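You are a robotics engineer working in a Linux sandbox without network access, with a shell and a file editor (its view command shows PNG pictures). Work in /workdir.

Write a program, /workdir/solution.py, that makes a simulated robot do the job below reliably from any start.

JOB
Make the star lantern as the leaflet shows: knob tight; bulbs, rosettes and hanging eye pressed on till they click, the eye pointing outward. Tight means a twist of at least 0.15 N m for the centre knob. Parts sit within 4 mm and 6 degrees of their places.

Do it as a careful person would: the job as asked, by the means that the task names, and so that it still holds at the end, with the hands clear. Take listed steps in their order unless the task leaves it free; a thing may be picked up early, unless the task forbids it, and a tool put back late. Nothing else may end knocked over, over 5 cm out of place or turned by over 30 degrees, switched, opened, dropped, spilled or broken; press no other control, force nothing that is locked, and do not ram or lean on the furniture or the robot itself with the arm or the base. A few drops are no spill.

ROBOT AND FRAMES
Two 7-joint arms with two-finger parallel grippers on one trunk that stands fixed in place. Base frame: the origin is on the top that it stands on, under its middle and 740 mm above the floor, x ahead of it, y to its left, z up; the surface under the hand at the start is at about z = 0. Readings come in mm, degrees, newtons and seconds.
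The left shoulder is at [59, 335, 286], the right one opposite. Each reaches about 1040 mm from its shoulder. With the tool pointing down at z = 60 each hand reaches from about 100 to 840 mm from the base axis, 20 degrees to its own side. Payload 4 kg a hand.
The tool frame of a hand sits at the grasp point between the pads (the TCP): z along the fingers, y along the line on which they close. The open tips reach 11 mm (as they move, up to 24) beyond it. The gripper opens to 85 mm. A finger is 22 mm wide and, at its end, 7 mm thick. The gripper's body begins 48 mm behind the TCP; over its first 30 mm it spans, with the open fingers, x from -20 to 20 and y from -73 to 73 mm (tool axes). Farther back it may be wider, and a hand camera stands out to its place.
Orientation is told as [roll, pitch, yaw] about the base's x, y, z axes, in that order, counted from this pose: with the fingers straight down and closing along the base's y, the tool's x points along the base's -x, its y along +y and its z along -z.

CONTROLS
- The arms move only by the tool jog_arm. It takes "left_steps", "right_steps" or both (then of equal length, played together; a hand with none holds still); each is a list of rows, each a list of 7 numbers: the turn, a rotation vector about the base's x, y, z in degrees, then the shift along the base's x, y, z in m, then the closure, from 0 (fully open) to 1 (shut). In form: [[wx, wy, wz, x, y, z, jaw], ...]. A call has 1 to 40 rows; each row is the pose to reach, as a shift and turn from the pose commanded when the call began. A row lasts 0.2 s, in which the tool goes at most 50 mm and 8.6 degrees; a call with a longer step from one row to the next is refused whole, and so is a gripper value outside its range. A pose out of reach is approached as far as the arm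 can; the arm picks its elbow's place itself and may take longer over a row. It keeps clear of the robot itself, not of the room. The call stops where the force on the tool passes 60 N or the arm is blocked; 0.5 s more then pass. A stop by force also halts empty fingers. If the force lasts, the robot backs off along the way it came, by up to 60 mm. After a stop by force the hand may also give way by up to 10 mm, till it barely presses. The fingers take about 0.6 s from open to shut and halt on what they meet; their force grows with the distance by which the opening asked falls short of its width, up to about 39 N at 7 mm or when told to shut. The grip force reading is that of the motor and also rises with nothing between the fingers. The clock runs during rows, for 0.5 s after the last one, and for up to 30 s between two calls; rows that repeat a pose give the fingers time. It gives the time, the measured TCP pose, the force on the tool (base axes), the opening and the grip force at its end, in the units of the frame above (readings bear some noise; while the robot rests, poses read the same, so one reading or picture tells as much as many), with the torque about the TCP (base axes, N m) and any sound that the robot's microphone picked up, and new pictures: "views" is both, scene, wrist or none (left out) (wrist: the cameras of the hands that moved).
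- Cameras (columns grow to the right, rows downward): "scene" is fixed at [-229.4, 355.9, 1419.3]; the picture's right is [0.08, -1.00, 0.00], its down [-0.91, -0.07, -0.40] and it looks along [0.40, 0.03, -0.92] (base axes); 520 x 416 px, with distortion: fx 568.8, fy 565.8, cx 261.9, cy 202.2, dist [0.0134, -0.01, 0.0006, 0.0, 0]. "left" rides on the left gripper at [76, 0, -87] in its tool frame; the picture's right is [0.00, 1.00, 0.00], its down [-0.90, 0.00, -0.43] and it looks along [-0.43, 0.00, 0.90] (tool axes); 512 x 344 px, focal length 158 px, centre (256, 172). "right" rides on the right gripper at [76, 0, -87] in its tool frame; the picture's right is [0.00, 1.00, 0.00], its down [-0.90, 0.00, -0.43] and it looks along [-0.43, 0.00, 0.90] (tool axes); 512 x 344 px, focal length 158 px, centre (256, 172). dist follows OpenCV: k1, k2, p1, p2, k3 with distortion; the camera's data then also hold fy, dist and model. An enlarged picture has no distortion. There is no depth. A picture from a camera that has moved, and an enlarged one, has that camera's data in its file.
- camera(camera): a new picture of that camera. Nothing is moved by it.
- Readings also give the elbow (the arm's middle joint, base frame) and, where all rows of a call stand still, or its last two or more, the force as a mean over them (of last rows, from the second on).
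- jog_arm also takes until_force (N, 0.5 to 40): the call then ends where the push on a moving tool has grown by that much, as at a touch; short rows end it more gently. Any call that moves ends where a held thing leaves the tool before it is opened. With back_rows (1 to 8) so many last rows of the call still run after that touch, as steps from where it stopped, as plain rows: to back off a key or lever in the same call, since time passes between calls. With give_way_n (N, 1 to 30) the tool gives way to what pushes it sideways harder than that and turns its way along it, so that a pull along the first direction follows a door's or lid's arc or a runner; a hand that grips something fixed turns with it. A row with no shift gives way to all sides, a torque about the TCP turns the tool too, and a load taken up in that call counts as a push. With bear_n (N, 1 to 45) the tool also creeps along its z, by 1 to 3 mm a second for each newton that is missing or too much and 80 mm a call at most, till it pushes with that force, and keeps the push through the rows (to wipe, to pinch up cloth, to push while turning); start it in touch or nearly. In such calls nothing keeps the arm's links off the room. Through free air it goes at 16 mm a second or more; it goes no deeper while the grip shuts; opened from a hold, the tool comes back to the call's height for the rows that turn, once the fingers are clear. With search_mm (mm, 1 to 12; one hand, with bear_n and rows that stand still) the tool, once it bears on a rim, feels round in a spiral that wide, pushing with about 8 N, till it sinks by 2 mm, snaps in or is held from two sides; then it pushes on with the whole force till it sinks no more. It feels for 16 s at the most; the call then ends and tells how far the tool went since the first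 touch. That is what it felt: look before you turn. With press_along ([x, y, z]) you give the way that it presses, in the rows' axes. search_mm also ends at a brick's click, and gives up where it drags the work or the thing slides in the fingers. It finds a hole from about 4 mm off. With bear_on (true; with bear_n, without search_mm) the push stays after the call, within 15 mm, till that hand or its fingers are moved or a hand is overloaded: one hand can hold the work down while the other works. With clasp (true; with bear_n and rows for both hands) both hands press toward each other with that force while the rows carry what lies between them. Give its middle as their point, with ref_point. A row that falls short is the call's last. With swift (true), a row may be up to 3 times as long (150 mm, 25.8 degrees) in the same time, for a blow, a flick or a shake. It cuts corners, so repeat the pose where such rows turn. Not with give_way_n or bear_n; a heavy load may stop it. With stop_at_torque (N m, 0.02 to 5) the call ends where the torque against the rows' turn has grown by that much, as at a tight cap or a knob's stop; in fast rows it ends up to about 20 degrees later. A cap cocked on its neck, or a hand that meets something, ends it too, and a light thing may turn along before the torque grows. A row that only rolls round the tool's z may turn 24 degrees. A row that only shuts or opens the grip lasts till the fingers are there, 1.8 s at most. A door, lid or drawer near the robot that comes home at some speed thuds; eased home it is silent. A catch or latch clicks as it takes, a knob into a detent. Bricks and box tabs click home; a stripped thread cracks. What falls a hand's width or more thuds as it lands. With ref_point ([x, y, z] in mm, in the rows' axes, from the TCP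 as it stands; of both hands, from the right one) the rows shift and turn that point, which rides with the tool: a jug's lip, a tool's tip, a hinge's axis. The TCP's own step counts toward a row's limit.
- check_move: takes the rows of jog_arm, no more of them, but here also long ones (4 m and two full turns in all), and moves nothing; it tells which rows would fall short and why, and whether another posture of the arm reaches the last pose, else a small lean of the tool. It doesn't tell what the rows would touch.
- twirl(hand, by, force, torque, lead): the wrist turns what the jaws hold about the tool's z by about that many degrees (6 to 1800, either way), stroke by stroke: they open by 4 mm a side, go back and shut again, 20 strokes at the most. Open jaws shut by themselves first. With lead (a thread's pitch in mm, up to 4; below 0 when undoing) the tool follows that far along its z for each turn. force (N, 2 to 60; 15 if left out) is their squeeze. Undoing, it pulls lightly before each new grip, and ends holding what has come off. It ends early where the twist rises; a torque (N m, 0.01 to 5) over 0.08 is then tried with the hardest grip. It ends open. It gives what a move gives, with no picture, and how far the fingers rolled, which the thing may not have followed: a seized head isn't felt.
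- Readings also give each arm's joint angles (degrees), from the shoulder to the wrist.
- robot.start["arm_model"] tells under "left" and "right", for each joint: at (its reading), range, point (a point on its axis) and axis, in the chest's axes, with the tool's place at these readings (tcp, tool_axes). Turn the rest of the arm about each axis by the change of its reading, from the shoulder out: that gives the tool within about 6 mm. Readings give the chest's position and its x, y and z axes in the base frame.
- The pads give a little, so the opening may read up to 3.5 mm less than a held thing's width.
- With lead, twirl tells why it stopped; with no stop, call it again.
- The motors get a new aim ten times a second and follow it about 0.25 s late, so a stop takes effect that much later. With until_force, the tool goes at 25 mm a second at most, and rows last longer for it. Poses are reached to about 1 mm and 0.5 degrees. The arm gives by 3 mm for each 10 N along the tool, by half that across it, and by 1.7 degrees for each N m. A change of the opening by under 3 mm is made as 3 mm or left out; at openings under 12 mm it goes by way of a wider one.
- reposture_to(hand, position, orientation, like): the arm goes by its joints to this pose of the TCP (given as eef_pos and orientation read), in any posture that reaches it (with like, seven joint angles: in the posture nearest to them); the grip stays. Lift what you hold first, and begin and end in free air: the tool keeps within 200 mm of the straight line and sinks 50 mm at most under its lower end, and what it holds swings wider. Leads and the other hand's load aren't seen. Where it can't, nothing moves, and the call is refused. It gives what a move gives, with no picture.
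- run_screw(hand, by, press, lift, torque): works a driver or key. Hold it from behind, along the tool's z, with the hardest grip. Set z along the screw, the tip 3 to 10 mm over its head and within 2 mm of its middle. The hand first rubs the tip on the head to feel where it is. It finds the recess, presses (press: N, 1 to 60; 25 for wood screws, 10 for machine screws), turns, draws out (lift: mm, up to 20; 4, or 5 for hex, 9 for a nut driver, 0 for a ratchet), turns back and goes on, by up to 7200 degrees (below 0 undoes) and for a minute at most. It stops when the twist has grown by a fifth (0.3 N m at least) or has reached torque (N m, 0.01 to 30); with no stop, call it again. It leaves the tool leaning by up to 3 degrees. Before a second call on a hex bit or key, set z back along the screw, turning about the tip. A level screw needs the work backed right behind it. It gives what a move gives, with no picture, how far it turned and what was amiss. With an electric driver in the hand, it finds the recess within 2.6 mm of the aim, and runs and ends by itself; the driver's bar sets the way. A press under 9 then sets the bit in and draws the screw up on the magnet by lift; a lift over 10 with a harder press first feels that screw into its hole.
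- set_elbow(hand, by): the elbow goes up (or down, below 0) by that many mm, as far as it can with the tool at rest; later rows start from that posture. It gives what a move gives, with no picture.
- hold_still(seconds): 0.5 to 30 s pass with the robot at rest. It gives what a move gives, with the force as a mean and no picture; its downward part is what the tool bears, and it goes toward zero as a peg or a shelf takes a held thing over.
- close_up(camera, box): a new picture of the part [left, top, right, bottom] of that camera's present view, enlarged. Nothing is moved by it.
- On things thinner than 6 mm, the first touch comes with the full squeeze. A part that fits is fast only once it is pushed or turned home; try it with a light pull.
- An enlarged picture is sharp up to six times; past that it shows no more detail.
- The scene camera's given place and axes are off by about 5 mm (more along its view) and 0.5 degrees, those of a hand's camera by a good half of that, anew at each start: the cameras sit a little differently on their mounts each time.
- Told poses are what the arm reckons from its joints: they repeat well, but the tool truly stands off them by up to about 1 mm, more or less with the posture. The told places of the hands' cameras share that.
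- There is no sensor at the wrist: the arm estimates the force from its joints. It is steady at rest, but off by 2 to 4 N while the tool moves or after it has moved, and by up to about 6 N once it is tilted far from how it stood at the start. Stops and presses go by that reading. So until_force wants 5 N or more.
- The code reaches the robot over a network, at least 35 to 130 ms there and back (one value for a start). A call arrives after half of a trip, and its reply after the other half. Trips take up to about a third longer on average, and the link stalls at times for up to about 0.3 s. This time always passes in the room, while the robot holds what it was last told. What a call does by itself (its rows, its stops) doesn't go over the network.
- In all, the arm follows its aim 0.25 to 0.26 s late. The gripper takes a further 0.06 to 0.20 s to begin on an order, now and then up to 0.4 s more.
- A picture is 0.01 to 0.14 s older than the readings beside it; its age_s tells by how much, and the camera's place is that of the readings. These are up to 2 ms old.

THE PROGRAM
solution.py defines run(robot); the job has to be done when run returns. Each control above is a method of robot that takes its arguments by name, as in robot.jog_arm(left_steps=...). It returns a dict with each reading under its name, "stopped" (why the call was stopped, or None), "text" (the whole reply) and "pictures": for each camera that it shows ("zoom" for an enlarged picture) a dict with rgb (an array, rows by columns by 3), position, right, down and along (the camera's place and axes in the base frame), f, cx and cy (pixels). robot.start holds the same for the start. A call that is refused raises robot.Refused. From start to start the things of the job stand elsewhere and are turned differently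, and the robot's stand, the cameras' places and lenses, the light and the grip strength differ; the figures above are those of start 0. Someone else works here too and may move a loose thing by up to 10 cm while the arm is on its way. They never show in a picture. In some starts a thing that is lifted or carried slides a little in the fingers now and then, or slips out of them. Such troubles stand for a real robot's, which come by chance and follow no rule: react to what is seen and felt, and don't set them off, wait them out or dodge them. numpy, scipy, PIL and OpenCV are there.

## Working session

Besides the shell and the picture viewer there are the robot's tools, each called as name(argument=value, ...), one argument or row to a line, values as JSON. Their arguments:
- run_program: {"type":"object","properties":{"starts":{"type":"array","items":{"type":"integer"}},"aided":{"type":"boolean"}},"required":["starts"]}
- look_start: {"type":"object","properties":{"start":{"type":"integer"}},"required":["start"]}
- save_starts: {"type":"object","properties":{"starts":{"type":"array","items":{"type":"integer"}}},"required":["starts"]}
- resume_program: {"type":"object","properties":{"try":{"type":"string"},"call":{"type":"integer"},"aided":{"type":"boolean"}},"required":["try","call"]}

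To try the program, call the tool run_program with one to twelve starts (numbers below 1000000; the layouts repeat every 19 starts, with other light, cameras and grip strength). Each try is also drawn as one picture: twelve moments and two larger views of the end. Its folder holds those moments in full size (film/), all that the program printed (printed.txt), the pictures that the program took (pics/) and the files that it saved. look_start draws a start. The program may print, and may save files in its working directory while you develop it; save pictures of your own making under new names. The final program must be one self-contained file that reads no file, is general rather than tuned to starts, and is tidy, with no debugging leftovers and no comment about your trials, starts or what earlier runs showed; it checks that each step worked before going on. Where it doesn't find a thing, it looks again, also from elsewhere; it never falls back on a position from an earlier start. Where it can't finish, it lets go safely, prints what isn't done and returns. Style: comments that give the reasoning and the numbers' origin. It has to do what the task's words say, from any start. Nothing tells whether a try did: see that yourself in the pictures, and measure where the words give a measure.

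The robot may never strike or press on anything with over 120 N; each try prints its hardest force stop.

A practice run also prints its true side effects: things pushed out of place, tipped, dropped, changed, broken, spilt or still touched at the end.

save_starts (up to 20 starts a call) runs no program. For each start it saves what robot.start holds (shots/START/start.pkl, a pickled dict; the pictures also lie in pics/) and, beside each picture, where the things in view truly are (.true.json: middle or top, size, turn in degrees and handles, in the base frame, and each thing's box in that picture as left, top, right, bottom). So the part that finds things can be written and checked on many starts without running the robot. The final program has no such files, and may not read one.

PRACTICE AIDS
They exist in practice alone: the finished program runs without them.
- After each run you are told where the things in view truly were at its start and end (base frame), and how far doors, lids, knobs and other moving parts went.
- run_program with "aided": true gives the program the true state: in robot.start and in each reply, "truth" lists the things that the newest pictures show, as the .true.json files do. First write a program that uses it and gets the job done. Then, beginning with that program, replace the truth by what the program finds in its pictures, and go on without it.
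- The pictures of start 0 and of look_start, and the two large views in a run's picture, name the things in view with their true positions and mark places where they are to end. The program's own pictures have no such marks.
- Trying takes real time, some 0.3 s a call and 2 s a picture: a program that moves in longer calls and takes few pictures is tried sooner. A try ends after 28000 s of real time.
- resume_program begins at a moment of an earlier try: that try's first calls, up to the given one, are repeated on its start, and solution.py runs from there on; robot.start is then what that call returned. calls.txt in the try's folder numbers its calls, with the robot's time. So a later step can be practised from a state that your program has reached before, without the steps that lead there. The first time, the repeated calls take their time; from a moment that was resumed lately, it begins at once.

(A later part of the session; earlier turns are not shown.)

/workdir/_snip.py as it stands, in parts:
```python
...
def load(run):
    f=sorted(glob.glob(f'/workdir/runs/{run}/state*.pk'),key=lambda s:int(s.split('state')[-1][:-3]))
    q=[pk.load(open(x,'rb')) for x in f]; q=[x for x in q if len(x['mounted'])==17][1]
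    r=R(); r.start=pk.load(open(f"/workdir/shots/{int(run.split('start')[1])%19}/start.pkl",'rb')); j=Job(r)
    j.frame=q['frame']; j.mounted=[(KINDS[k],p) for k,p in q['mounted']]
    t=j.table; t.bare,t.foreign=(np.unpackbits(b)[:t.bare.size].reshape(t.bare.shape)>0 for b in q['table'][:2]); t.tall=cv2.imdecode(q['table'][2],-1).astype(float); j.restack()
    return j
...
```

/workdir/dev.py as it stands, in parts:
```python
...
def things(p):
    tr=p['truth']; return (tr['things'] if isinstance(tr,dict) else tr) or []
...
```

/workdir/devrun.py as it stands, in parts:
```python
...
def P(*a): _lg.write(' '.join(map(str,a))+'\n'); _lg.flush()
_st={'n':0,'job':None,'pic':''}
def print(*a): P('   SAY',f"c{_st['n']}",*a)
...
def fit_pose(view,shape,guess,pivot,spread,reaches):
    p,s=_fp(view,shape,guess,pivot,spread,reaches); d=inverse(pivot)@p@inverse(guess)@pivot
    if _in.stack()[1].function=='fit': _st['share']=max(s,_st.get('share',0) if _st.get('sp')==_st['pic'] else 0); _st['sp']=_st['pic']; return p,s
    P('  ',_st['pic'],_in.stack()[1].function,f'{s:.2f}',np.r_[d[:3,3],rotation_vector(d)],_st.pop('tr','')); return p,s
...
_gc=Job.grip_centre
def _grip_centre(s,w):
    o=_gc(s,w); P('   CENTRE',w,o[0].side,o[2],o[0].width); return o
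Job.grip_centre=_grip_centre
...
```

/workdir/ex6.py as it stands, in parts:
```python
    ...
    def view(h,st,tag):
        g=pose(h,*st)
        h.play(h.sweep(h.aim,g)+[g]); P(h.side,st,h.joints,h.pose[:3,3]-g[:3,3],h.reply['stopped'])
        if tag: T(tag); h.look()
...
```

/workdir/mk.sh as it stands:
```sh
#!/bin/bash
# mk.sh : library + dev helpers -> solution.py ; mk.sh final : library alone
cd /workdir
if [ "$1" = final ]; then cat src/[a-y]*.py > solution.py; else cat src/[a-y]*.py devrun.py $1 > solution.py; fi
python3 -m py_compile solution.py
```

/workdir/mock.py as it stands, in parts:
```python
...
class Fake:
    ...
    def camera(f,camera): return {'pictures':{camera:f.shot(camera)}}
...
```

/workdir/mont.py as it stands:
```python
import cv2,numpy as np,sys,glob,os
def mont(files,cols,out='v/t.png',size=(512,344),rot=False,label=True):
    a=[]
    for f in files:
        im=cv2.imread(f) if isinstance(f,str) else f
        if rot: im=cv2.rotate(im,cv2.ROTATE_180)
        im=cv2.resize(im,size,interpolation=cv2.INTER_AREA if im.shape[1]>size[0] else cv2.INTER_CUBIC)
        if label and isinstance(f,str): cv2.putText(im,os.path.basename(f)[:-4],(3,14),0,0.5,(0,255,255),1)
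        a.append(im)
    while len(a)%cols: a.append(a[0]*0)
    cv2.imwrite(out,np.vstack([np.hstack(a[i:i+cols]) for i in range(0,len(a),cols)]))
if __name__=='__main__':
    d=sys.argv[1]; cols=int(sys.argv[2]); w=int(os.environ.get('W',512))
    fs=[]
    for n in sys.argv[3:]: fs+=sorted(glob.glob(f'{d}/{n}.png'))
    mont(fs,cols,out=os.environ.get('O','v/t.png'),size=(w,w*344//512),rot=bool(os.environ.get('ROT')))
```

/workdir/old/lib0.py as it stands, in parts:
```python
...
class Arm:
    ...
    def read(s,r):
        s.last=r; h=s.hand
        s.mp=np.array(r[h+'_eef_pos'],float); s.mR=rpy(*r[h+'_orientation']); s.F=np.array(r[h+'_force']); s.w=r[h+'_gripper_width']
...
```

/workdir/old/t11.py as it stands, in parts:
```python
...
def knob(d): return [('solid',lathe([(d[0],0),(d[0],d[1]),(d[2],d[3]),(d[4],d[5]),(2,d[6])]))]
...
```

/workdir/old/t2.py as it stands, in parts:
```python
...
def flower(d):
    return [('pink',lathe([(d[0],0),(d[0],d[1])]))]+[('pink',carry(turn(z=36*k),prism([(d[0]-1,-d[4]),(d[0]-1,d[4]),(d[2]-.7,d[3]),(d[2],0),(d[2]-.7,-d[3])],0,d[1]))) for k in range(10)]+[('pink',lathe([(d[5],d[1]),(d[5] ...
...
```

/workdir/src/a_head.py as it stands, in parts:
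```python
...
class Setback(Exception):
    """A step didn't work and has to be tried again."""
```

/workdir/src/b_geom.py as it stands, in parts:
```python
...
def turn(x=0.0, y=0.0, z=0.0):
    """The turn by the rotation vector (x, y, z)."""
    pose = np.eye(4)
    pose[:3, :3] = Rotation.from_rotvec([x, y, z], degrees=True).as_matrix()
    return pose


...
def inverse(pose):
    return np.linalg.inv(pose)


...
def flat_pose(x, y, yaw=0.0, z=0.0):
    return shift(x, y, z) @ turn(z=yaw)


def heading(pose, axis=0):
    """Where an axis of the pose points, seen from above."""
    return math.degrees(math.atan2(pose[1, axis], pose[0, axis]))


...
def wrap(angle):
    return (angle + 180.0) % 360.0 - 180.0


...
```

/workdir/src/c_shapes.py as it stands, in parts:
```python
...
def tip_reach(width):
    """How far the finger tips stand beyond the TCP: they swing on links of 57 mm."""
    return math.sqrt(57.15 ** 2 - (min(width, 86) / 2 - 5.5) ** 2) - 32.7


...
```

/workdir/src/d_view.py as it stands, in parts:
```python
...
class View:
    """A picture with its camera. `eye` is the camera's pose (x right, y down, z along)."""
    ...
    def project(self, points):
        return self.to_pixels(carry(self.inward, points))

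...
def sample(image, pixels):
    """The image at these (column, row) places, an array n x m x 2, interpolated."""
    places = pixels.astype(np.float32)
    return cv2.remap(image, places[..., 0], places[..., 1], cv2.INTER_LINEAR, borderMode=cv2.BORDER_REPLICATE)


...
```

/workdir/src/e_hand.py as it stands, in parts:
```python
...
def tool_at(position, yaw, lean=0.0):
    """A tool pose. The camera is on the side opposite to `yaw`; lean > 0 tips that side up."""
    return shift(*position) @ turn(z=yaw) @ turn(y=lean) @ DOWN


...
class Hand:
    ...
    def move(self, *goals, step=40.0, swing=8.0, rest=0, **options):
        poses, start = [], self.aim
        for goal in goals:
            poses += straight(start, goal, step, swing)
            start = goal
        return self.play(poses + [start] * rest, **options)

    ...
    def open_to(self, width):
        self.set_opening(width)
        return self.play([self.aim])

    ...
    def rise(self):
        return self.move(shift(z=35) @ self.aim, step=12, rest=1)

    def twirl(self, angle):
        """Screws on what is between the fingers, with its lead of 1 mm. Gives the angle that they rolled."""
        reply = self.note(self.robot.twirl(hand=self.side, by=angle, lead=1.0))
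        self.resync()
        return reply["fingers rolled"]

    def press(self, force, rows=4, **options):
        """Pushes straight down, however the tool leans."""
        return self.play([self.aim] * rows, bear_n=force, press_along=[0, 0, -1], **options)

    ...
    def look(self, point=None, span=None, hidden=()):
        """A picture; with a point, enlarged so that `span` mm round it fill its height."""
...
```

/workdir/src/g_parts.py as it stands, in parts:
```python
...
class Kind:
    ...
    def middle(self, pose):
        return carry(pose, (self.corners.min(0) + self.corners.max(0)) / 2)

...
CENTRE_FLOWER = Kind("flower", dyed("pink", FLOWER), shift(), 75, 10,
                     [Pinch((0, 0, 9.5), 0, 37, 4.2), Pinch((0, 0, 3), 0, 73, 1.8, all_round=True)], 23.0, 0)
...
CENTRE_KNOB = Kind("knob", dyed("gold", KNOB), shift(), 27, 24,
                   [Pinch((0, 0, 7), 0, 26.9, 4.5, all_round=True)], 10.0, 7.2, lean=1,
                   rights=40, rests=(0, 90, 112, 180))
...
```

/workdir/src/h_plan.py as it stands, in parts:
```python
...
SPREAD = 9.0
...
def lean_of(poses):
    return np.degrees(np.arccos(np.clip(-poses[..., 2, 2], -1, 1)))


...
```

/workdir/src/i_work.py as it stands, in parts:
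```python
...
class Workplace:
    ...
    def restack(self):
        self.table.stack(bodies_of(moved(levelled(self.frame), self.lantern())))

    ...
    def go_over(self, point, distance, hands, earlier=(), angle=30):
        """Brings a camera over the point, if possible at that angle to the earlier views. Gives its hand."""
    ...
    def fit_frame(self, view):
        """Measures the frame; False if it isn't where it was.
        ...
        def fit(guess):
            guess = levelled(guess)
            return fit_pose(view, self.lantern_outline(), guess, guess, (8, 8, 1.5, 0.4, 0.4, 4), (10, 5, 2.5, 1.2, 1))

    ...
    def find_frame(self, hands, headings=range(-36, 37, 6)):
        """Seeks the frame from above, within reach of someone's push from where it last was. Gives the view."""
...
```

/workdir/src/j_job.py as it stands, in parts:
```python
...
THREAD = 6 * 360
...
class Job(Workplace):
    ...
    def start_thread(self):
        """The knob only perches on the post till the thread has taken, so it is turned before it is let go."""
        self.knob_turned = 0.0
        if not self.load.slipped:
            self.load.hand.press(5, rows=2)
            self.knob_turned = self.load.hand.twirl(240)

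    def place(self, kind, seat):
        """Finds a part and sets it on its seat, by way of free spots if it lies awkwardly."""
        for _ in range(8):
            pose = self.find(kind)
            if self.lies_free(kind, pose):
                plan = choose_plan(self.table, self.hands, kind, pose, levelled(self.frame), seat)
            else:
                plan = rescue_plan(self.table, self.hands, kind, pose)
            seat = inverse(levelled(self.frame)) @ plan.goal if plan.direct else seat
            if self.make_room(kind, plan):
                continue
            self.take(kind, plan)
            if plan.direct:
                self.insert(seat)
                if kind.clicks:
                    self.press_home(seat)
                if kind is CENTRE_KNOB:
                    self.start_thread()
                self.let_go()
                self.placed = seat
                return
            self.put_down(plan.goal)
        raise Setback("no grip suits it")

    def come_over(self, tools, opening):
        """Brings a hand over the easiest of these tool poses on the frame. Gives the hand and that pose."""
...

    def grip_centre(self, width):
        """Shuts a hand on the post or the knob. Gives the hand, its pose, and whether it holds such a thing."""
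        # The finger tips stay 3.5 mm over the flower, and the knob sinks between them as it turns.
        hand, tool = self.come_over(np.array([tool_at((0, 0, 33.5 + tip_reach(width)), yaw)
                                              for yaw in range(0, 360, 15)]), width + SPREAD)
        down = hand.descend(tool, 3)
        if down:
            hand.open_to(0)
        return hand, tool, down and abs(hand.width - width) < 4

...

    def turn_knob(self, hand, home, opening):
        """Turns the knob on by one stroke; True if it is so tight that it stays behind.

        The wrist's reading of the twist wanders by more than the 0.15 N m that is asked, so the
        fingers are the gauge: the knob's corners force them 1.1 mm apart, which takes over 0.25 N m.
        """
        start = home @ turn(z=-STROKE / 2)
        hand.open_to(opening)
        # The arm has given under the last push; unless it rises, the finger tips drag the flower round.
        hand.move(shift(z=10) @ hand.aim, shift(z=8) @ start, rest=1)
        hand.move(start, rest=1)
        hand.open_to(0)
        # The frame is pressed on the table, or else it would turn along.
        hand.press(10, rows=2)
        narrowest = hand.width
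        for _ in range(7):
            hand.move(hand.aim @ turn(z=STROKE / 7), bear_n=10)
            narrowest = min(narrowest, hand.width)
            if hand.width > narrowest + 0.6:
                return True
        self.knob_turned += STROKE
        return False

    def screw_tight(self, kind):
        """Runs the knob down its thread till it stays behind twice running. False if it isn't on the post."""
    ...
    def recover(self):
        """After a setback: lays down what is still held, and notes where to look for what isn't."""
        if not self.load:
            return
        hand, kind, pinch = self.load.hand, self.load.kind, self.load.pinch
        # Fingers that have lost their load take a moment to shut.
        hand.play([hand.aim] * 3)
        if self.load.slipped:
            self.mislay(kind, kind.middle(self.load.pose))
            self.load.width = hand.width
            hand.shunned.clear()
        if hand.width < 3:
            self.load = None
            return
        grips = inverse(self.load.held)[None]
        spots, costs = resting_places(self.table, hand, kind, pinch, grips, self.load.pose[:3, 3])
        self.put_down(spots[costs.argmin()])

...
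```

View /workdir/v/t.png

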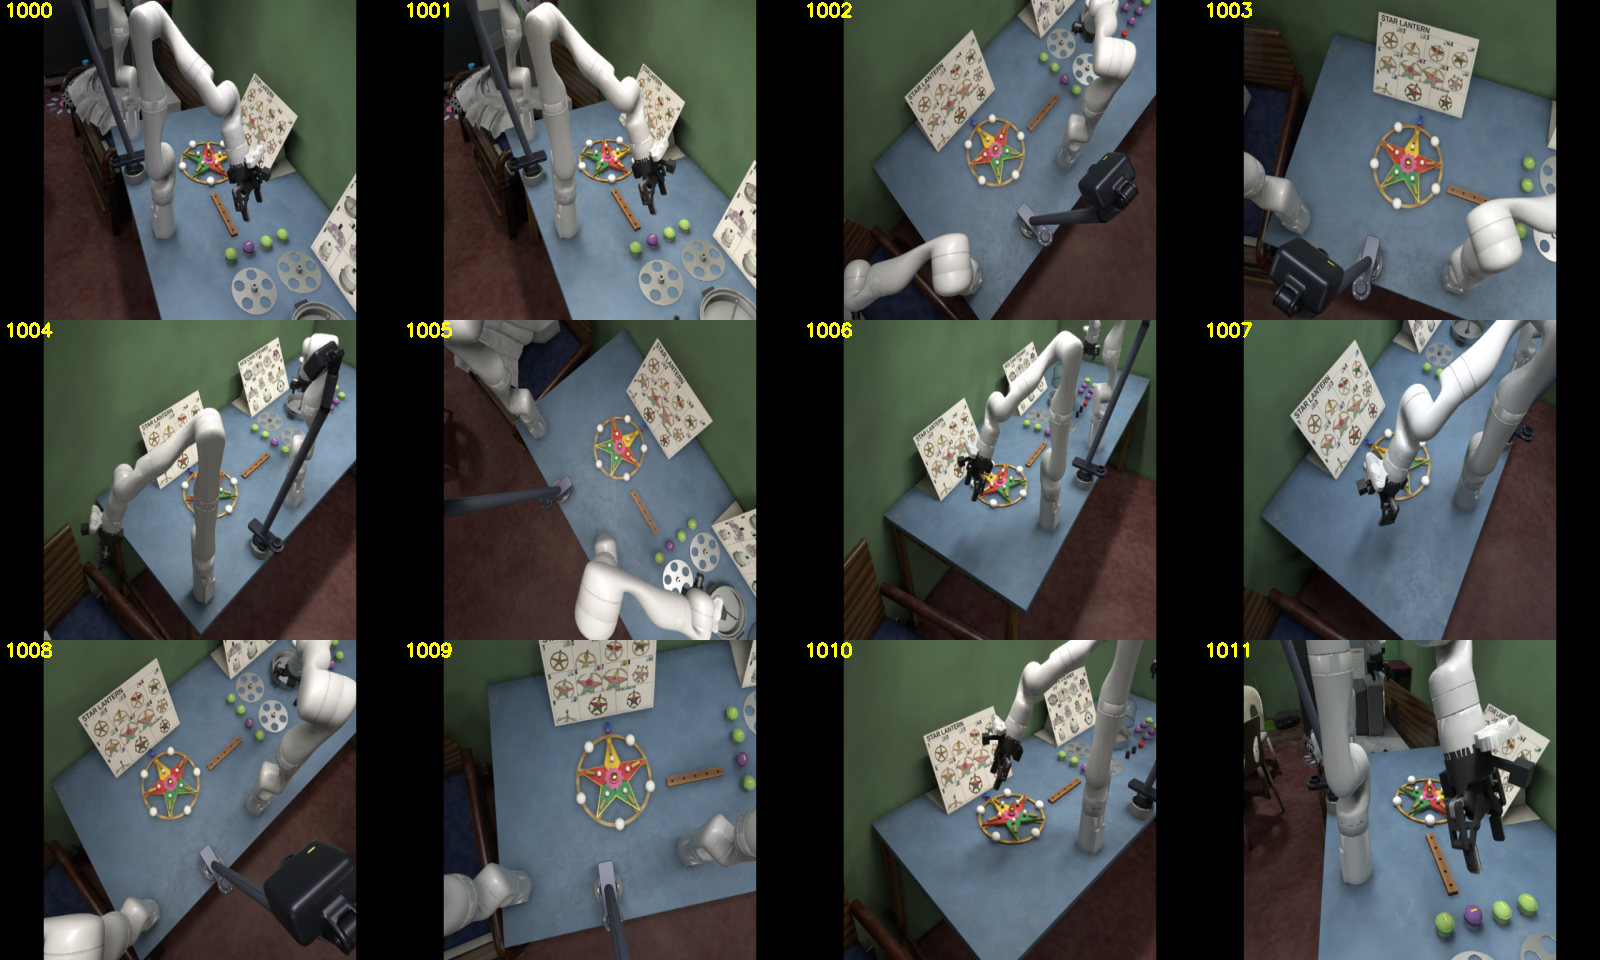

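```bash
cd /workdir && cat > fin.py <<'E'
from dev import *
def fview(run,name,gains=None):
    d=f'/workdir/runs/{run}/pics/{name}'; p=json.load(open(d+'.json')); p['rgb']=cv2.imread(d+'.png')[:,:,::-1]
    return View(p,np.eye(4),np.ones(3) if gains is None else gains)
def names(run):
    return sorted((os.path.basename(f)[:-4] for f in glob.glob(f'/workdir/runs/{run}/pics/*.png')),key=lambda s:int(s.split('_')[0]))
def top(view,c,z,r=60,k=3):
    g=np.arange(-r,r,1/k); P=np.dstack([c[0]-g[:,None]+0*g,c[1]-g[None]+0*g[:,None],z+0*g[None]+0*g[:,None]])
    return np.clip(sample(view.rgb,view.project(P)),0,255).astype(np.uint8)[:,:,::-1].copy()
E
./p <<'E'
from fin import *
out=[]
for s,c in ((1003,(365,-54)),(1002,(336,-96)),(1009,(325,-81))):
    run=f'028_start{s}'; ns=names(run); num=[int(n.split('_')[0]) for n in ns]
    i=int(np.argmax(np.diff(num))); print(s,ns[i-(22 if s==1009 else 9):i+3])
    z=[n for n in ns[:i] if 'zoom' in n]
    row=[]
    for n in ([ns[i-8],ns[i-7]] if s!=1009 else [ns[i-8],ns[i-7]])+[ns[i-1],ns[i],ns[i+1]]:
        im=top(fview(run,n),c,20.7,52); cv2.putText(im,f'{s} {n}',(3,14),0,.5,(255,255,255),1); row.append(im)
    out.append(np.hstack(row))
cv2.imwrite('/workdir/v/t.png',np.vstack(out))
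E
```

```text
1003 ['680_zoom', '686_right', '687_zoom', '692_right', '693_zoom', '697_zoom', '702_zoom', '707_right', '708_zoom', '719_right', '1003_right', '1007_right']
1002 ['664_zoom', '670_right', '671_zoom', '688_left', '689_zoom', '694_zoom', '699_zoom', '704_left', '705_zoom', '715_left', '1002_left', '1006_left']
1009 ['659_left', '660_zoom', '665_zoom', '671_zoom', '683_left', '684_zoom', '688_zoom', '693_zoom', '698_left', '699_zoom', '708_left', '709_zoom', '719_left', '729_left', '730_zoom', '731_zoom', '735_zoom', '741_zoom', '745_zoom', '750_zoom', '755_left', '756_zoom', '767_left', '1052_left', '1060_right']
```

View /workdir/v/t.png

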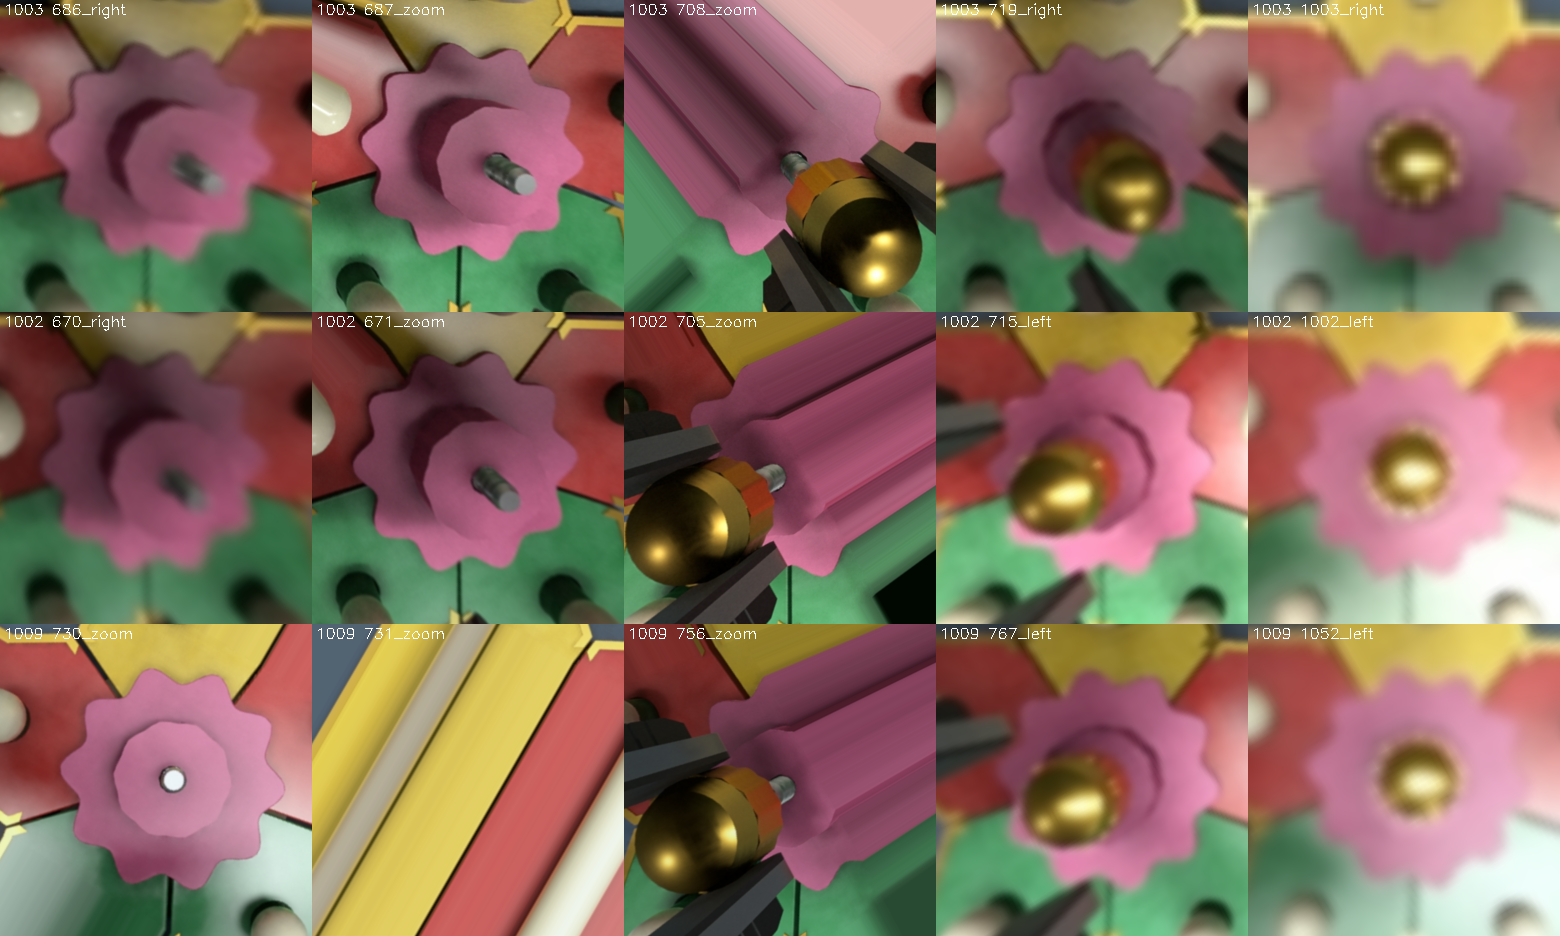

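```bash
cd /workdir && for d in runs/025_start13* runs/026_start1*; do r=$(basename $d); echo -n "${r#*start}: "; W=120 ./seg $r 10 "measure_load|lies_on_seat|plan|isn't" | tail -5 | sed -E 's/ p[0-9]+ measure_load ([0-9.]+) \[.* ([-0-9.]+)\].*/L\1:\2/; s/ p[0-9]+ lies_on_seat ([0-9.]+) \[.* ([-0-9.]+)\].*/SEAT \1:\2/; s/ plan [0-9.]+ ([a-z]+) ([A-Za-z0-9]+).*lean ([0-9]+).*lean ([0-9]+).*/\1 \2 \3 \4/' | tr '\n' ' '; echo; done
```

```text
130: left direct 20 20 L0.99:-0.7 L0.87:-0.4 SEAT 0.88:0.3 
131: right direct 20 20 L0.82:-0.4 L0.84:0.6 SEAT 0.98:-0.2 
132: right direct 20 20 L1.00:-0.6 L1.00:-1.4 SEAT 1.00:1.3 
133: left direct 20 20 L0.85:-0.1 L0.91:-0.9 SEAT 0.89:-0.4 
134: L0.10:2.7 right direct 20 20 L0.80:0.2 L0.87:0.1 SEAT 0.96:0.2 
135: L0.66:-1.2 right direct 20 20 L0.83:0.1 L0.82:0.8  p1004 lies_on_seat 0.99 [-0. 0.1 1.1 -0.1 1.8 0. ]  
136: left direct 20 20 L0.83:0.2 L0.99:-0.8 L0.93:-0.1 SEAT 0.90:0.3 
137: L0.00:-0.2 left direct 20 20 L0.87:0.8 L0.87:-0.2 SEAT 0.90:-0.5 
138: L0.34:-0.8 right direct 20 20 L0.83:0.3 L0.97:-0.5 SEAT 1.00:2.9 
139: L0.19:-0.2 left direct 20 20 L0.91:0.4 L0.98:-0.5  p1128 lies_on_seat 1.00 [-0.1 -0.3 2.7 0.3 0.6 0. ]  
140: L0.83:-0.6 left direct 20 20 L0.75:-0.3 L0.90:-0.4 SEAT 0.92:0.6 
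141: left direct 20 20 L0.92:-0.6 L0.85:0.5 L0.85:0.3 SEAT 0.99:0.7 
142: L0.19:0.5 left direct 20 20 L0.94:0.3 L0.91:-0.1 SEAT 1.00:-0.1 
143: right direct 20 20 L0.91:-0.1 L0.92:-0.3 SEAT 0.97:0.4 
144: L0.15:-1.1 right direct 20 20 L0.95:-0.4 L0.89:-0.4 SEAT 0.99:-2.2 
145: L0.07:-0.5 right direct 20 20 L0.91:-0.1 L0.93:-0.7 SEAT 1.00:0.5 
```

```bash
cd /workdir && grep -n twirl runs/028_start1009/calls.txt; ./p <<'E'
from fin import *
run='028_start1009'; ims=[]
for n in ['693_zoom','699_zoom','709_zoom','719_left','729_left','731_zoom']:
    im=cv2.imread(f'/workdir/runs/{run}/pics/{n}.png'); im=cv2.resize(im,(512,344)); cv2.putText(im,n,(3,14),0,.5,(255,255,255),1); ims.append(im)
cv2.imwrite('/workdir/v/t.png',np.vstack([np.hstack(ims[:3]),np.hstack(ims[3:])]))
E
```

```text
652:652 1028.6 s twirl
698:698 1104.3 s twirl
```

View /workdir/v/t.png

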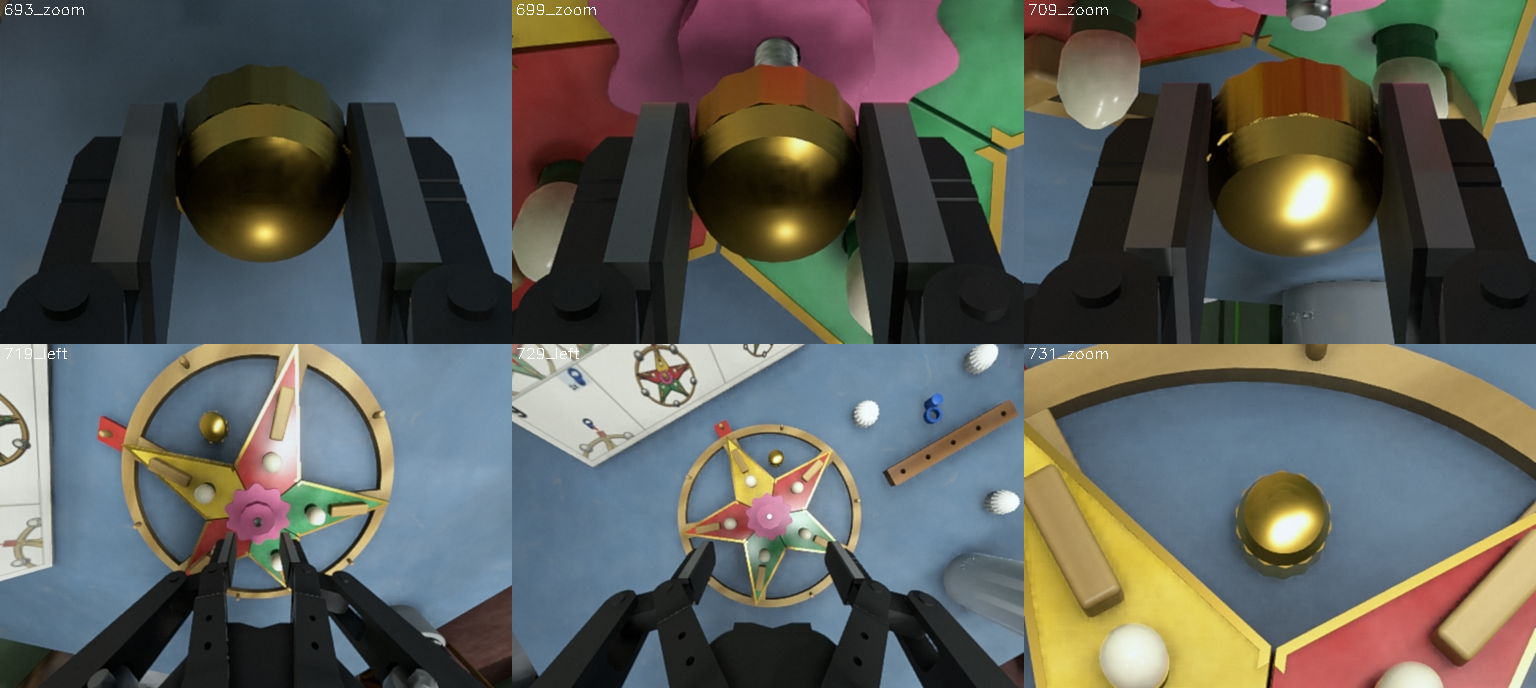

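```bash
cd /workdir && for d in runs/025_start13* runs/026_start1*; do r=$(basename $d); echo -n "${r#*start}: "; W=120 ./seg $r 11 "measure_load|twirl" | grep -B2 twirl | sed -E 's/ p[0-9]+ measure_load ([0-9.]+) \[ ?[^ ]+ [^ ]+ [^ ]+ (.*)\] .*/L\1(\2)/; s/.*twirl.*/T/; s/true.*//' | cut -c1-30 | tr '\n' ' '; echo; done | cut -c1-110
```

```text
130: L1.00(-0. 0.4 0.2) L0.49(0. 0.3 0. ) T 
131: L1.00(-0. 0.2 -0.1) L0.56(0. 0.2 0. ) T 
132: L1.00(-0. 0. -0.1) L0.44(-0. 0. -0.1) T 
133: L0.94(-0. 0.1 -0.1) L0.55(0. 0. 0.1) T 
134: L0.72(-0. -0. 0. ) L0.58(0. 0.3 0.3) T 
135: L1.00(-0. 0.1 0.3) L0.50(0. 0.1 0.1) T 
136: L1.00(0. 0.3 0. ) L0.50(-0. 0.1 -0. ) T 
137: L1.00(0. -0.1 -0.1) L0.65(0. 0.1 -0.2) T 
138: L1.00(0. 0.3 0.2) L0.50(0. 0.2 0.2) T 
139: L0.69(-0. 0. 0.2) L0.62(0. -0. 0.3) T 
140: L1.00(-0. 0.2 -0. ) L0.50(0. -0.2 0. ) T 
141: L0.68(-0. 0.3 0. ) L0.51(0. 0.1 0. ) T 
142: L1.00(0. 0.2 0.4) L0.53(-0. 0. 0.2) T 
143: L0.98(0. 0. -0.2) L0.54(0. -0. -0.2) T 
144: L1.00(-0. 0.2 -0.1) L0.47(0. -0.1 -0.1) T 
145: L1.00(-0. -0. 0.1) L0.45(-0. -0.1 0.2) T 
```

```bash
cd /workdir && python3 - <<'E'
def sub(p,old,new):
    s=open(p).read(); assert s.count(old)==1,(p,old); open(p,'w').write(s.replace(old,new))
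J='src/j_job.py'
sub(J,"""        if not self.load.slipped:
            self.load.hand.press(5, rows=2)
            self.knob_turned = self.load.hand.twirl(240)
""","""        if self.load.slipped:
            return
        # The wrist twirls about the tool's axis, which has to be the post's.
        if lean_of(self.load.hand.pose) > 5:
            raise Setback("it has tipped in the fingers")
        self.load.hand.press(5, rows=2)
        self.knob_turned = self.load.hand.twirl(240)
""")
sub(J,'''    def grip_centre(self, width):
        """Shuts a hand on the post or the knob. Gives the hand, its pose, and whether it holds such a thing."""
        # The finger tips stay 3.5 mm over the flower, and the knob sinks between them as it turns.
        hand, tool = self.come_over(np.array([tool_at((0, 0, 33.5 + tip_reach(width)), yaw)
''','''    def grip_centre(self, width, tips=33.5):
        """Shuts a hand on what is in the frame's middle. Gives the hand, its pose, and whether it is that wide.

        Unless another height is given, the finger tips stay 3.5 mm over the flower.
        """
        hand, tool = self.come_over(np.array([tool_at((0, 0, tips + tip_reach(width)), yaw)
''')
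sub(J,'''    def turn_knob(self, hand, home, opening):
''','''    def straighten_flower(self):
        """Turns the flower back if it has been knocked round, which a tight knob would no longer allow."""
        kind, width = CENTRE_FLOWER, CENTRE_FLOWER.pinches[0].width
        for _ in range(3):
            hand = self.go_over(self.frame[:3, 3], 200, self.hands)
            if not self.fit_frame(hand.look()):
                self.find_frame(self.hands)
                continue
            due = self.frame @ dict(self.mounted)[kind]
            view = hand.look(kind.middle(due), kind.size + 25)
            # Its petals are 36 degrees apart, and a fit finds them from 6 degrees off.
            pose, share = max((fit_pose(view, kind.shape, due @ turn(z=yaw), due, (1, 1, 1, 1, 1, 4), (4, 2, 1.2, 1))
                               for yaw in (0, 12, -12)), key=lambda fit: fit[1])
            error = wrap(heading(inverse(due) @ pose) * kind.turns) / kind.turns
            if share < 0.6 or abs(error) < 2:
                return
            # Its boss is wider than the knob; the finger tips stay 3 mm over the petals.
            hand, tool, holds = self.grip_centre(width, tips=23.7)
            if holds:
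                hand.move(tool @ turn(z=error), swing=2, rest=1)
            hand.open_to(width + SPREAD)
            hand.rise()

    def turn_knob(self, hand, home, opening):
''')
sub(J,"""        if kind is CENTRE_KNOB:
            there = self.screw_tight(kind)
""","""        if kind is CENTRE_KNOB:
            if self.knob_turned < 0.7 * THREAD:
                self.straighten_flower()
            there = self.screw_tight(kind)
""")
sub('devrun.py',"def _grip_centre(s,w):\n    o=_gc(s,w)","def _grip_centre(s,w,**k):\n    o=_gc(s,w,**k)")
E
cat > ex10.py <<'E'

import random as _rn
_m1=Job.mount
def _mount2(s,kind,seat):
    g=_st.setdefault('rng',_rn.Random(int(abs(s.frame[0,3]*1e4))))
    if kind is CENTRE_FLOWER:
        e=_st.setdefault('e',g.choice((-1,1))*g.uniform(3,18)); _m1(s,kind,seat@turn(z=e)); P('X inject',round(e,1))
        s.mounted[-1]=(kind,s.mounted[-1][1]@turn(z=-e)); s.restack()
    else: _m1(s,kind,seat)
Job.mount=_mount2
_t1=Job.start_thread
def _thread(s):
    if 'once' not in _st:
        _st['once']=1
        if _st['rng'].random()<.4: raise Setback('injected tip')
    _t1(s)
Job.start_thread=_thread
def _screw(s,kind):
    hand=s.go_over(s.frame[:3,3],260,s.hands); r=s.robot.camera(camera=hand.side); tr=r['truth']; tr=tr['things'] if isinstance(tr,dict) else tr
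    P('X truth',heading(s.frame),[(t['name'],round(t['yaw'],1),round(t['centre'][2],1)) for t in tr if any(k in t['name'] for k in('flower','knob','yellow'))])
    raise SystemExit
Job.screw_tight=_screw
E
./mk.sh ex10.py; ./p <<'E'
p=ld('026_start141','p1481'); print(things(p)[0])
from fin import *
v=fview('028_start1009','730_zoom'); k=CENTRE_FLOWER
for hd in (0,5,10,15,20,-10):
    due=flat_pose(325,-81,-1.5+18+hd,16.7)
    print(hd,[(round(s,2),round(wrap(heading(inverse(due)@p)*10)/10,1)) for p,s in (fit_pose(v,k.shape,due@turn(z=y),due,(3,3,1,1,1,4),(4,2,1.2,1)) for y in (0,12,-12))])
E
```

```text
{'name': 'yellow star point', 'centre': [431.0, 281.0, 18.0], 'size': [134.0, 69.0, 21.0], 'yaw': -3.0, 'tilt': 0, 'foot_top_z': [8.0, 29.0]}
0 [(0.21, -0.4), (0.16, 12.4), (0.21, -10.9)]
5 [(0.15, -1.0), (0.17, 11.8), (1.0, -9.3)]
10 [(0.16, 0.4), (0.12, 12.3), (0.96, -14.2)]
15 [(0.16, 0.8), (0.76, 15.8), (0.15, -13.3)]
20 [(0.13, 1.2), (0.2, 11.7), (0.16, -11.6)]
-10 [(0.29, 1.0), (0.21, 10.0), (0.17, -11.5)]
```

```bash
cd /workdir && python3 - <<'E'
def sub(p,old,new):
    s=open(p).read(); assert s.count(old)==1,(p,old); open(p,'w').write(s.replace(old,new))
J='src/j_job.py'
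sub(J,"and a fit finds them from 6 degrees off.","and a fit finds them from 2 degrees off.")
sub(J,"for yaw in (0, 12, -12)), key","for yaw in range(0, 36, 3)), key")
E
./mk.sh ex10.py; ./p <<'E'
from fin import *
k=CENTRE_FLOWER
for run,n,c,h0 in (('028_start1009','730_zoom',(325,-81),-1.5),('028_start1003','687_zoom',(365,-54),-2.8),('028_start1002','671_zoom',(336,-96),-1)):
  v=fview(run,n); t=time.time()
  r=[]
  for hd in (0,1.5,5,10,15,20,-10):
    due=flat_pose(*c,h0+18+hd,16.7)
    p,s=max((fit_pose(v,k.shape,due@turn(z=y),due,(1,1,1,1,1,4),(4,2,1.2,1)) for y in range(0,36,3)),key=lambda f:f[1]); r.append((round(s,2),round(wrap((heading(inverse(due)@p)+hd)*10)/10,1)))
  print(r,round((time.time()-t)/7,1))
E
```

```text
[(0.17, 15.8), (0.18, 10.1), (0.18, 10.4), (0.16, 13.2), (0.17, 15.8), (0.17, 14.9), (0.18, 10.4)] 0.2
[(0.68, -2.0), (0.68, -2.2), (0.68, -2.2), (0.67, -2.3), (0.68, -2.0), (0.68, -2.2), (0.68, -2.2)] 0.2
[(0.99, 3.8), (0.99, 3.9), (0.99, 3.9), (0.99, 3.9), (0.99, 3.8), (0.99, 3.9), (0.99, 3.9)] 0.2
```

```bash
cd /workdir && python3 - <<'E'
def sub(p,old,new):
    s=open(p).read(); assert s.count(old)==1,(p,old); open(p,'w').write(s.replace(old,new))
J='src/j_job.py'
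sub(J,"due, (1, 1, 1, 1, 1, 4), (4, 2, 1.2, 1))","due, (3, 3, 1, 1, 1, 4), (5, 3, 1.5, 1))")
E
./mk.sh ex10.py; ./p <<'E'
from fin import *
k=CENTRE_FLOWER
for run,n,c,h0 in (('028_start1009','730_zoom',(325,-81),-1.5),('028_start1003','687_zoom',(365,-54),-2.8),('028_start1002','671_zoom',(336,-96),-1)):
  v=fview(run,n); t=time.time()
  r=[]
  for hd in (0,1.5,5,10,15,20,-10):
    due=flat_pose(*c,h0+18+hd,16.7)
    p,s=max((fit_pose(v,k.shape,due@turn(z=y),due,(3,3,1,1,1,4),(5,3,1.5,1)) for y in range(0,36,3)),key=lambda f:f[1]); r.append((round(s,2),round(wrap((heading(inverse(due)@p)+hd)*10)/10,1)))
  print(r,round((time.time()-t)/7,1))
E
```

```text
[(1.0, -4.3), (1.0, -4.3), (1.0, -4.3), (1.0, -4.4), (1.0, -4.3), (1.0, -4.3), (1.0, -4.3)] 0.2
[(0.82, -2.3), (0.81, -2.8), (0.8, -2.7), (0.82, -2.7), (0.82, -2.3), (0.8, -2.7), (0.8, -2.7)] 0.2
[(1.0, 3.8), (0.99, 3.5), (0.99, 3.7), (1.0, 3.8), (1.0, 3.8), (1.0, 3.7), (1.0, 3.7)] 0.2
```

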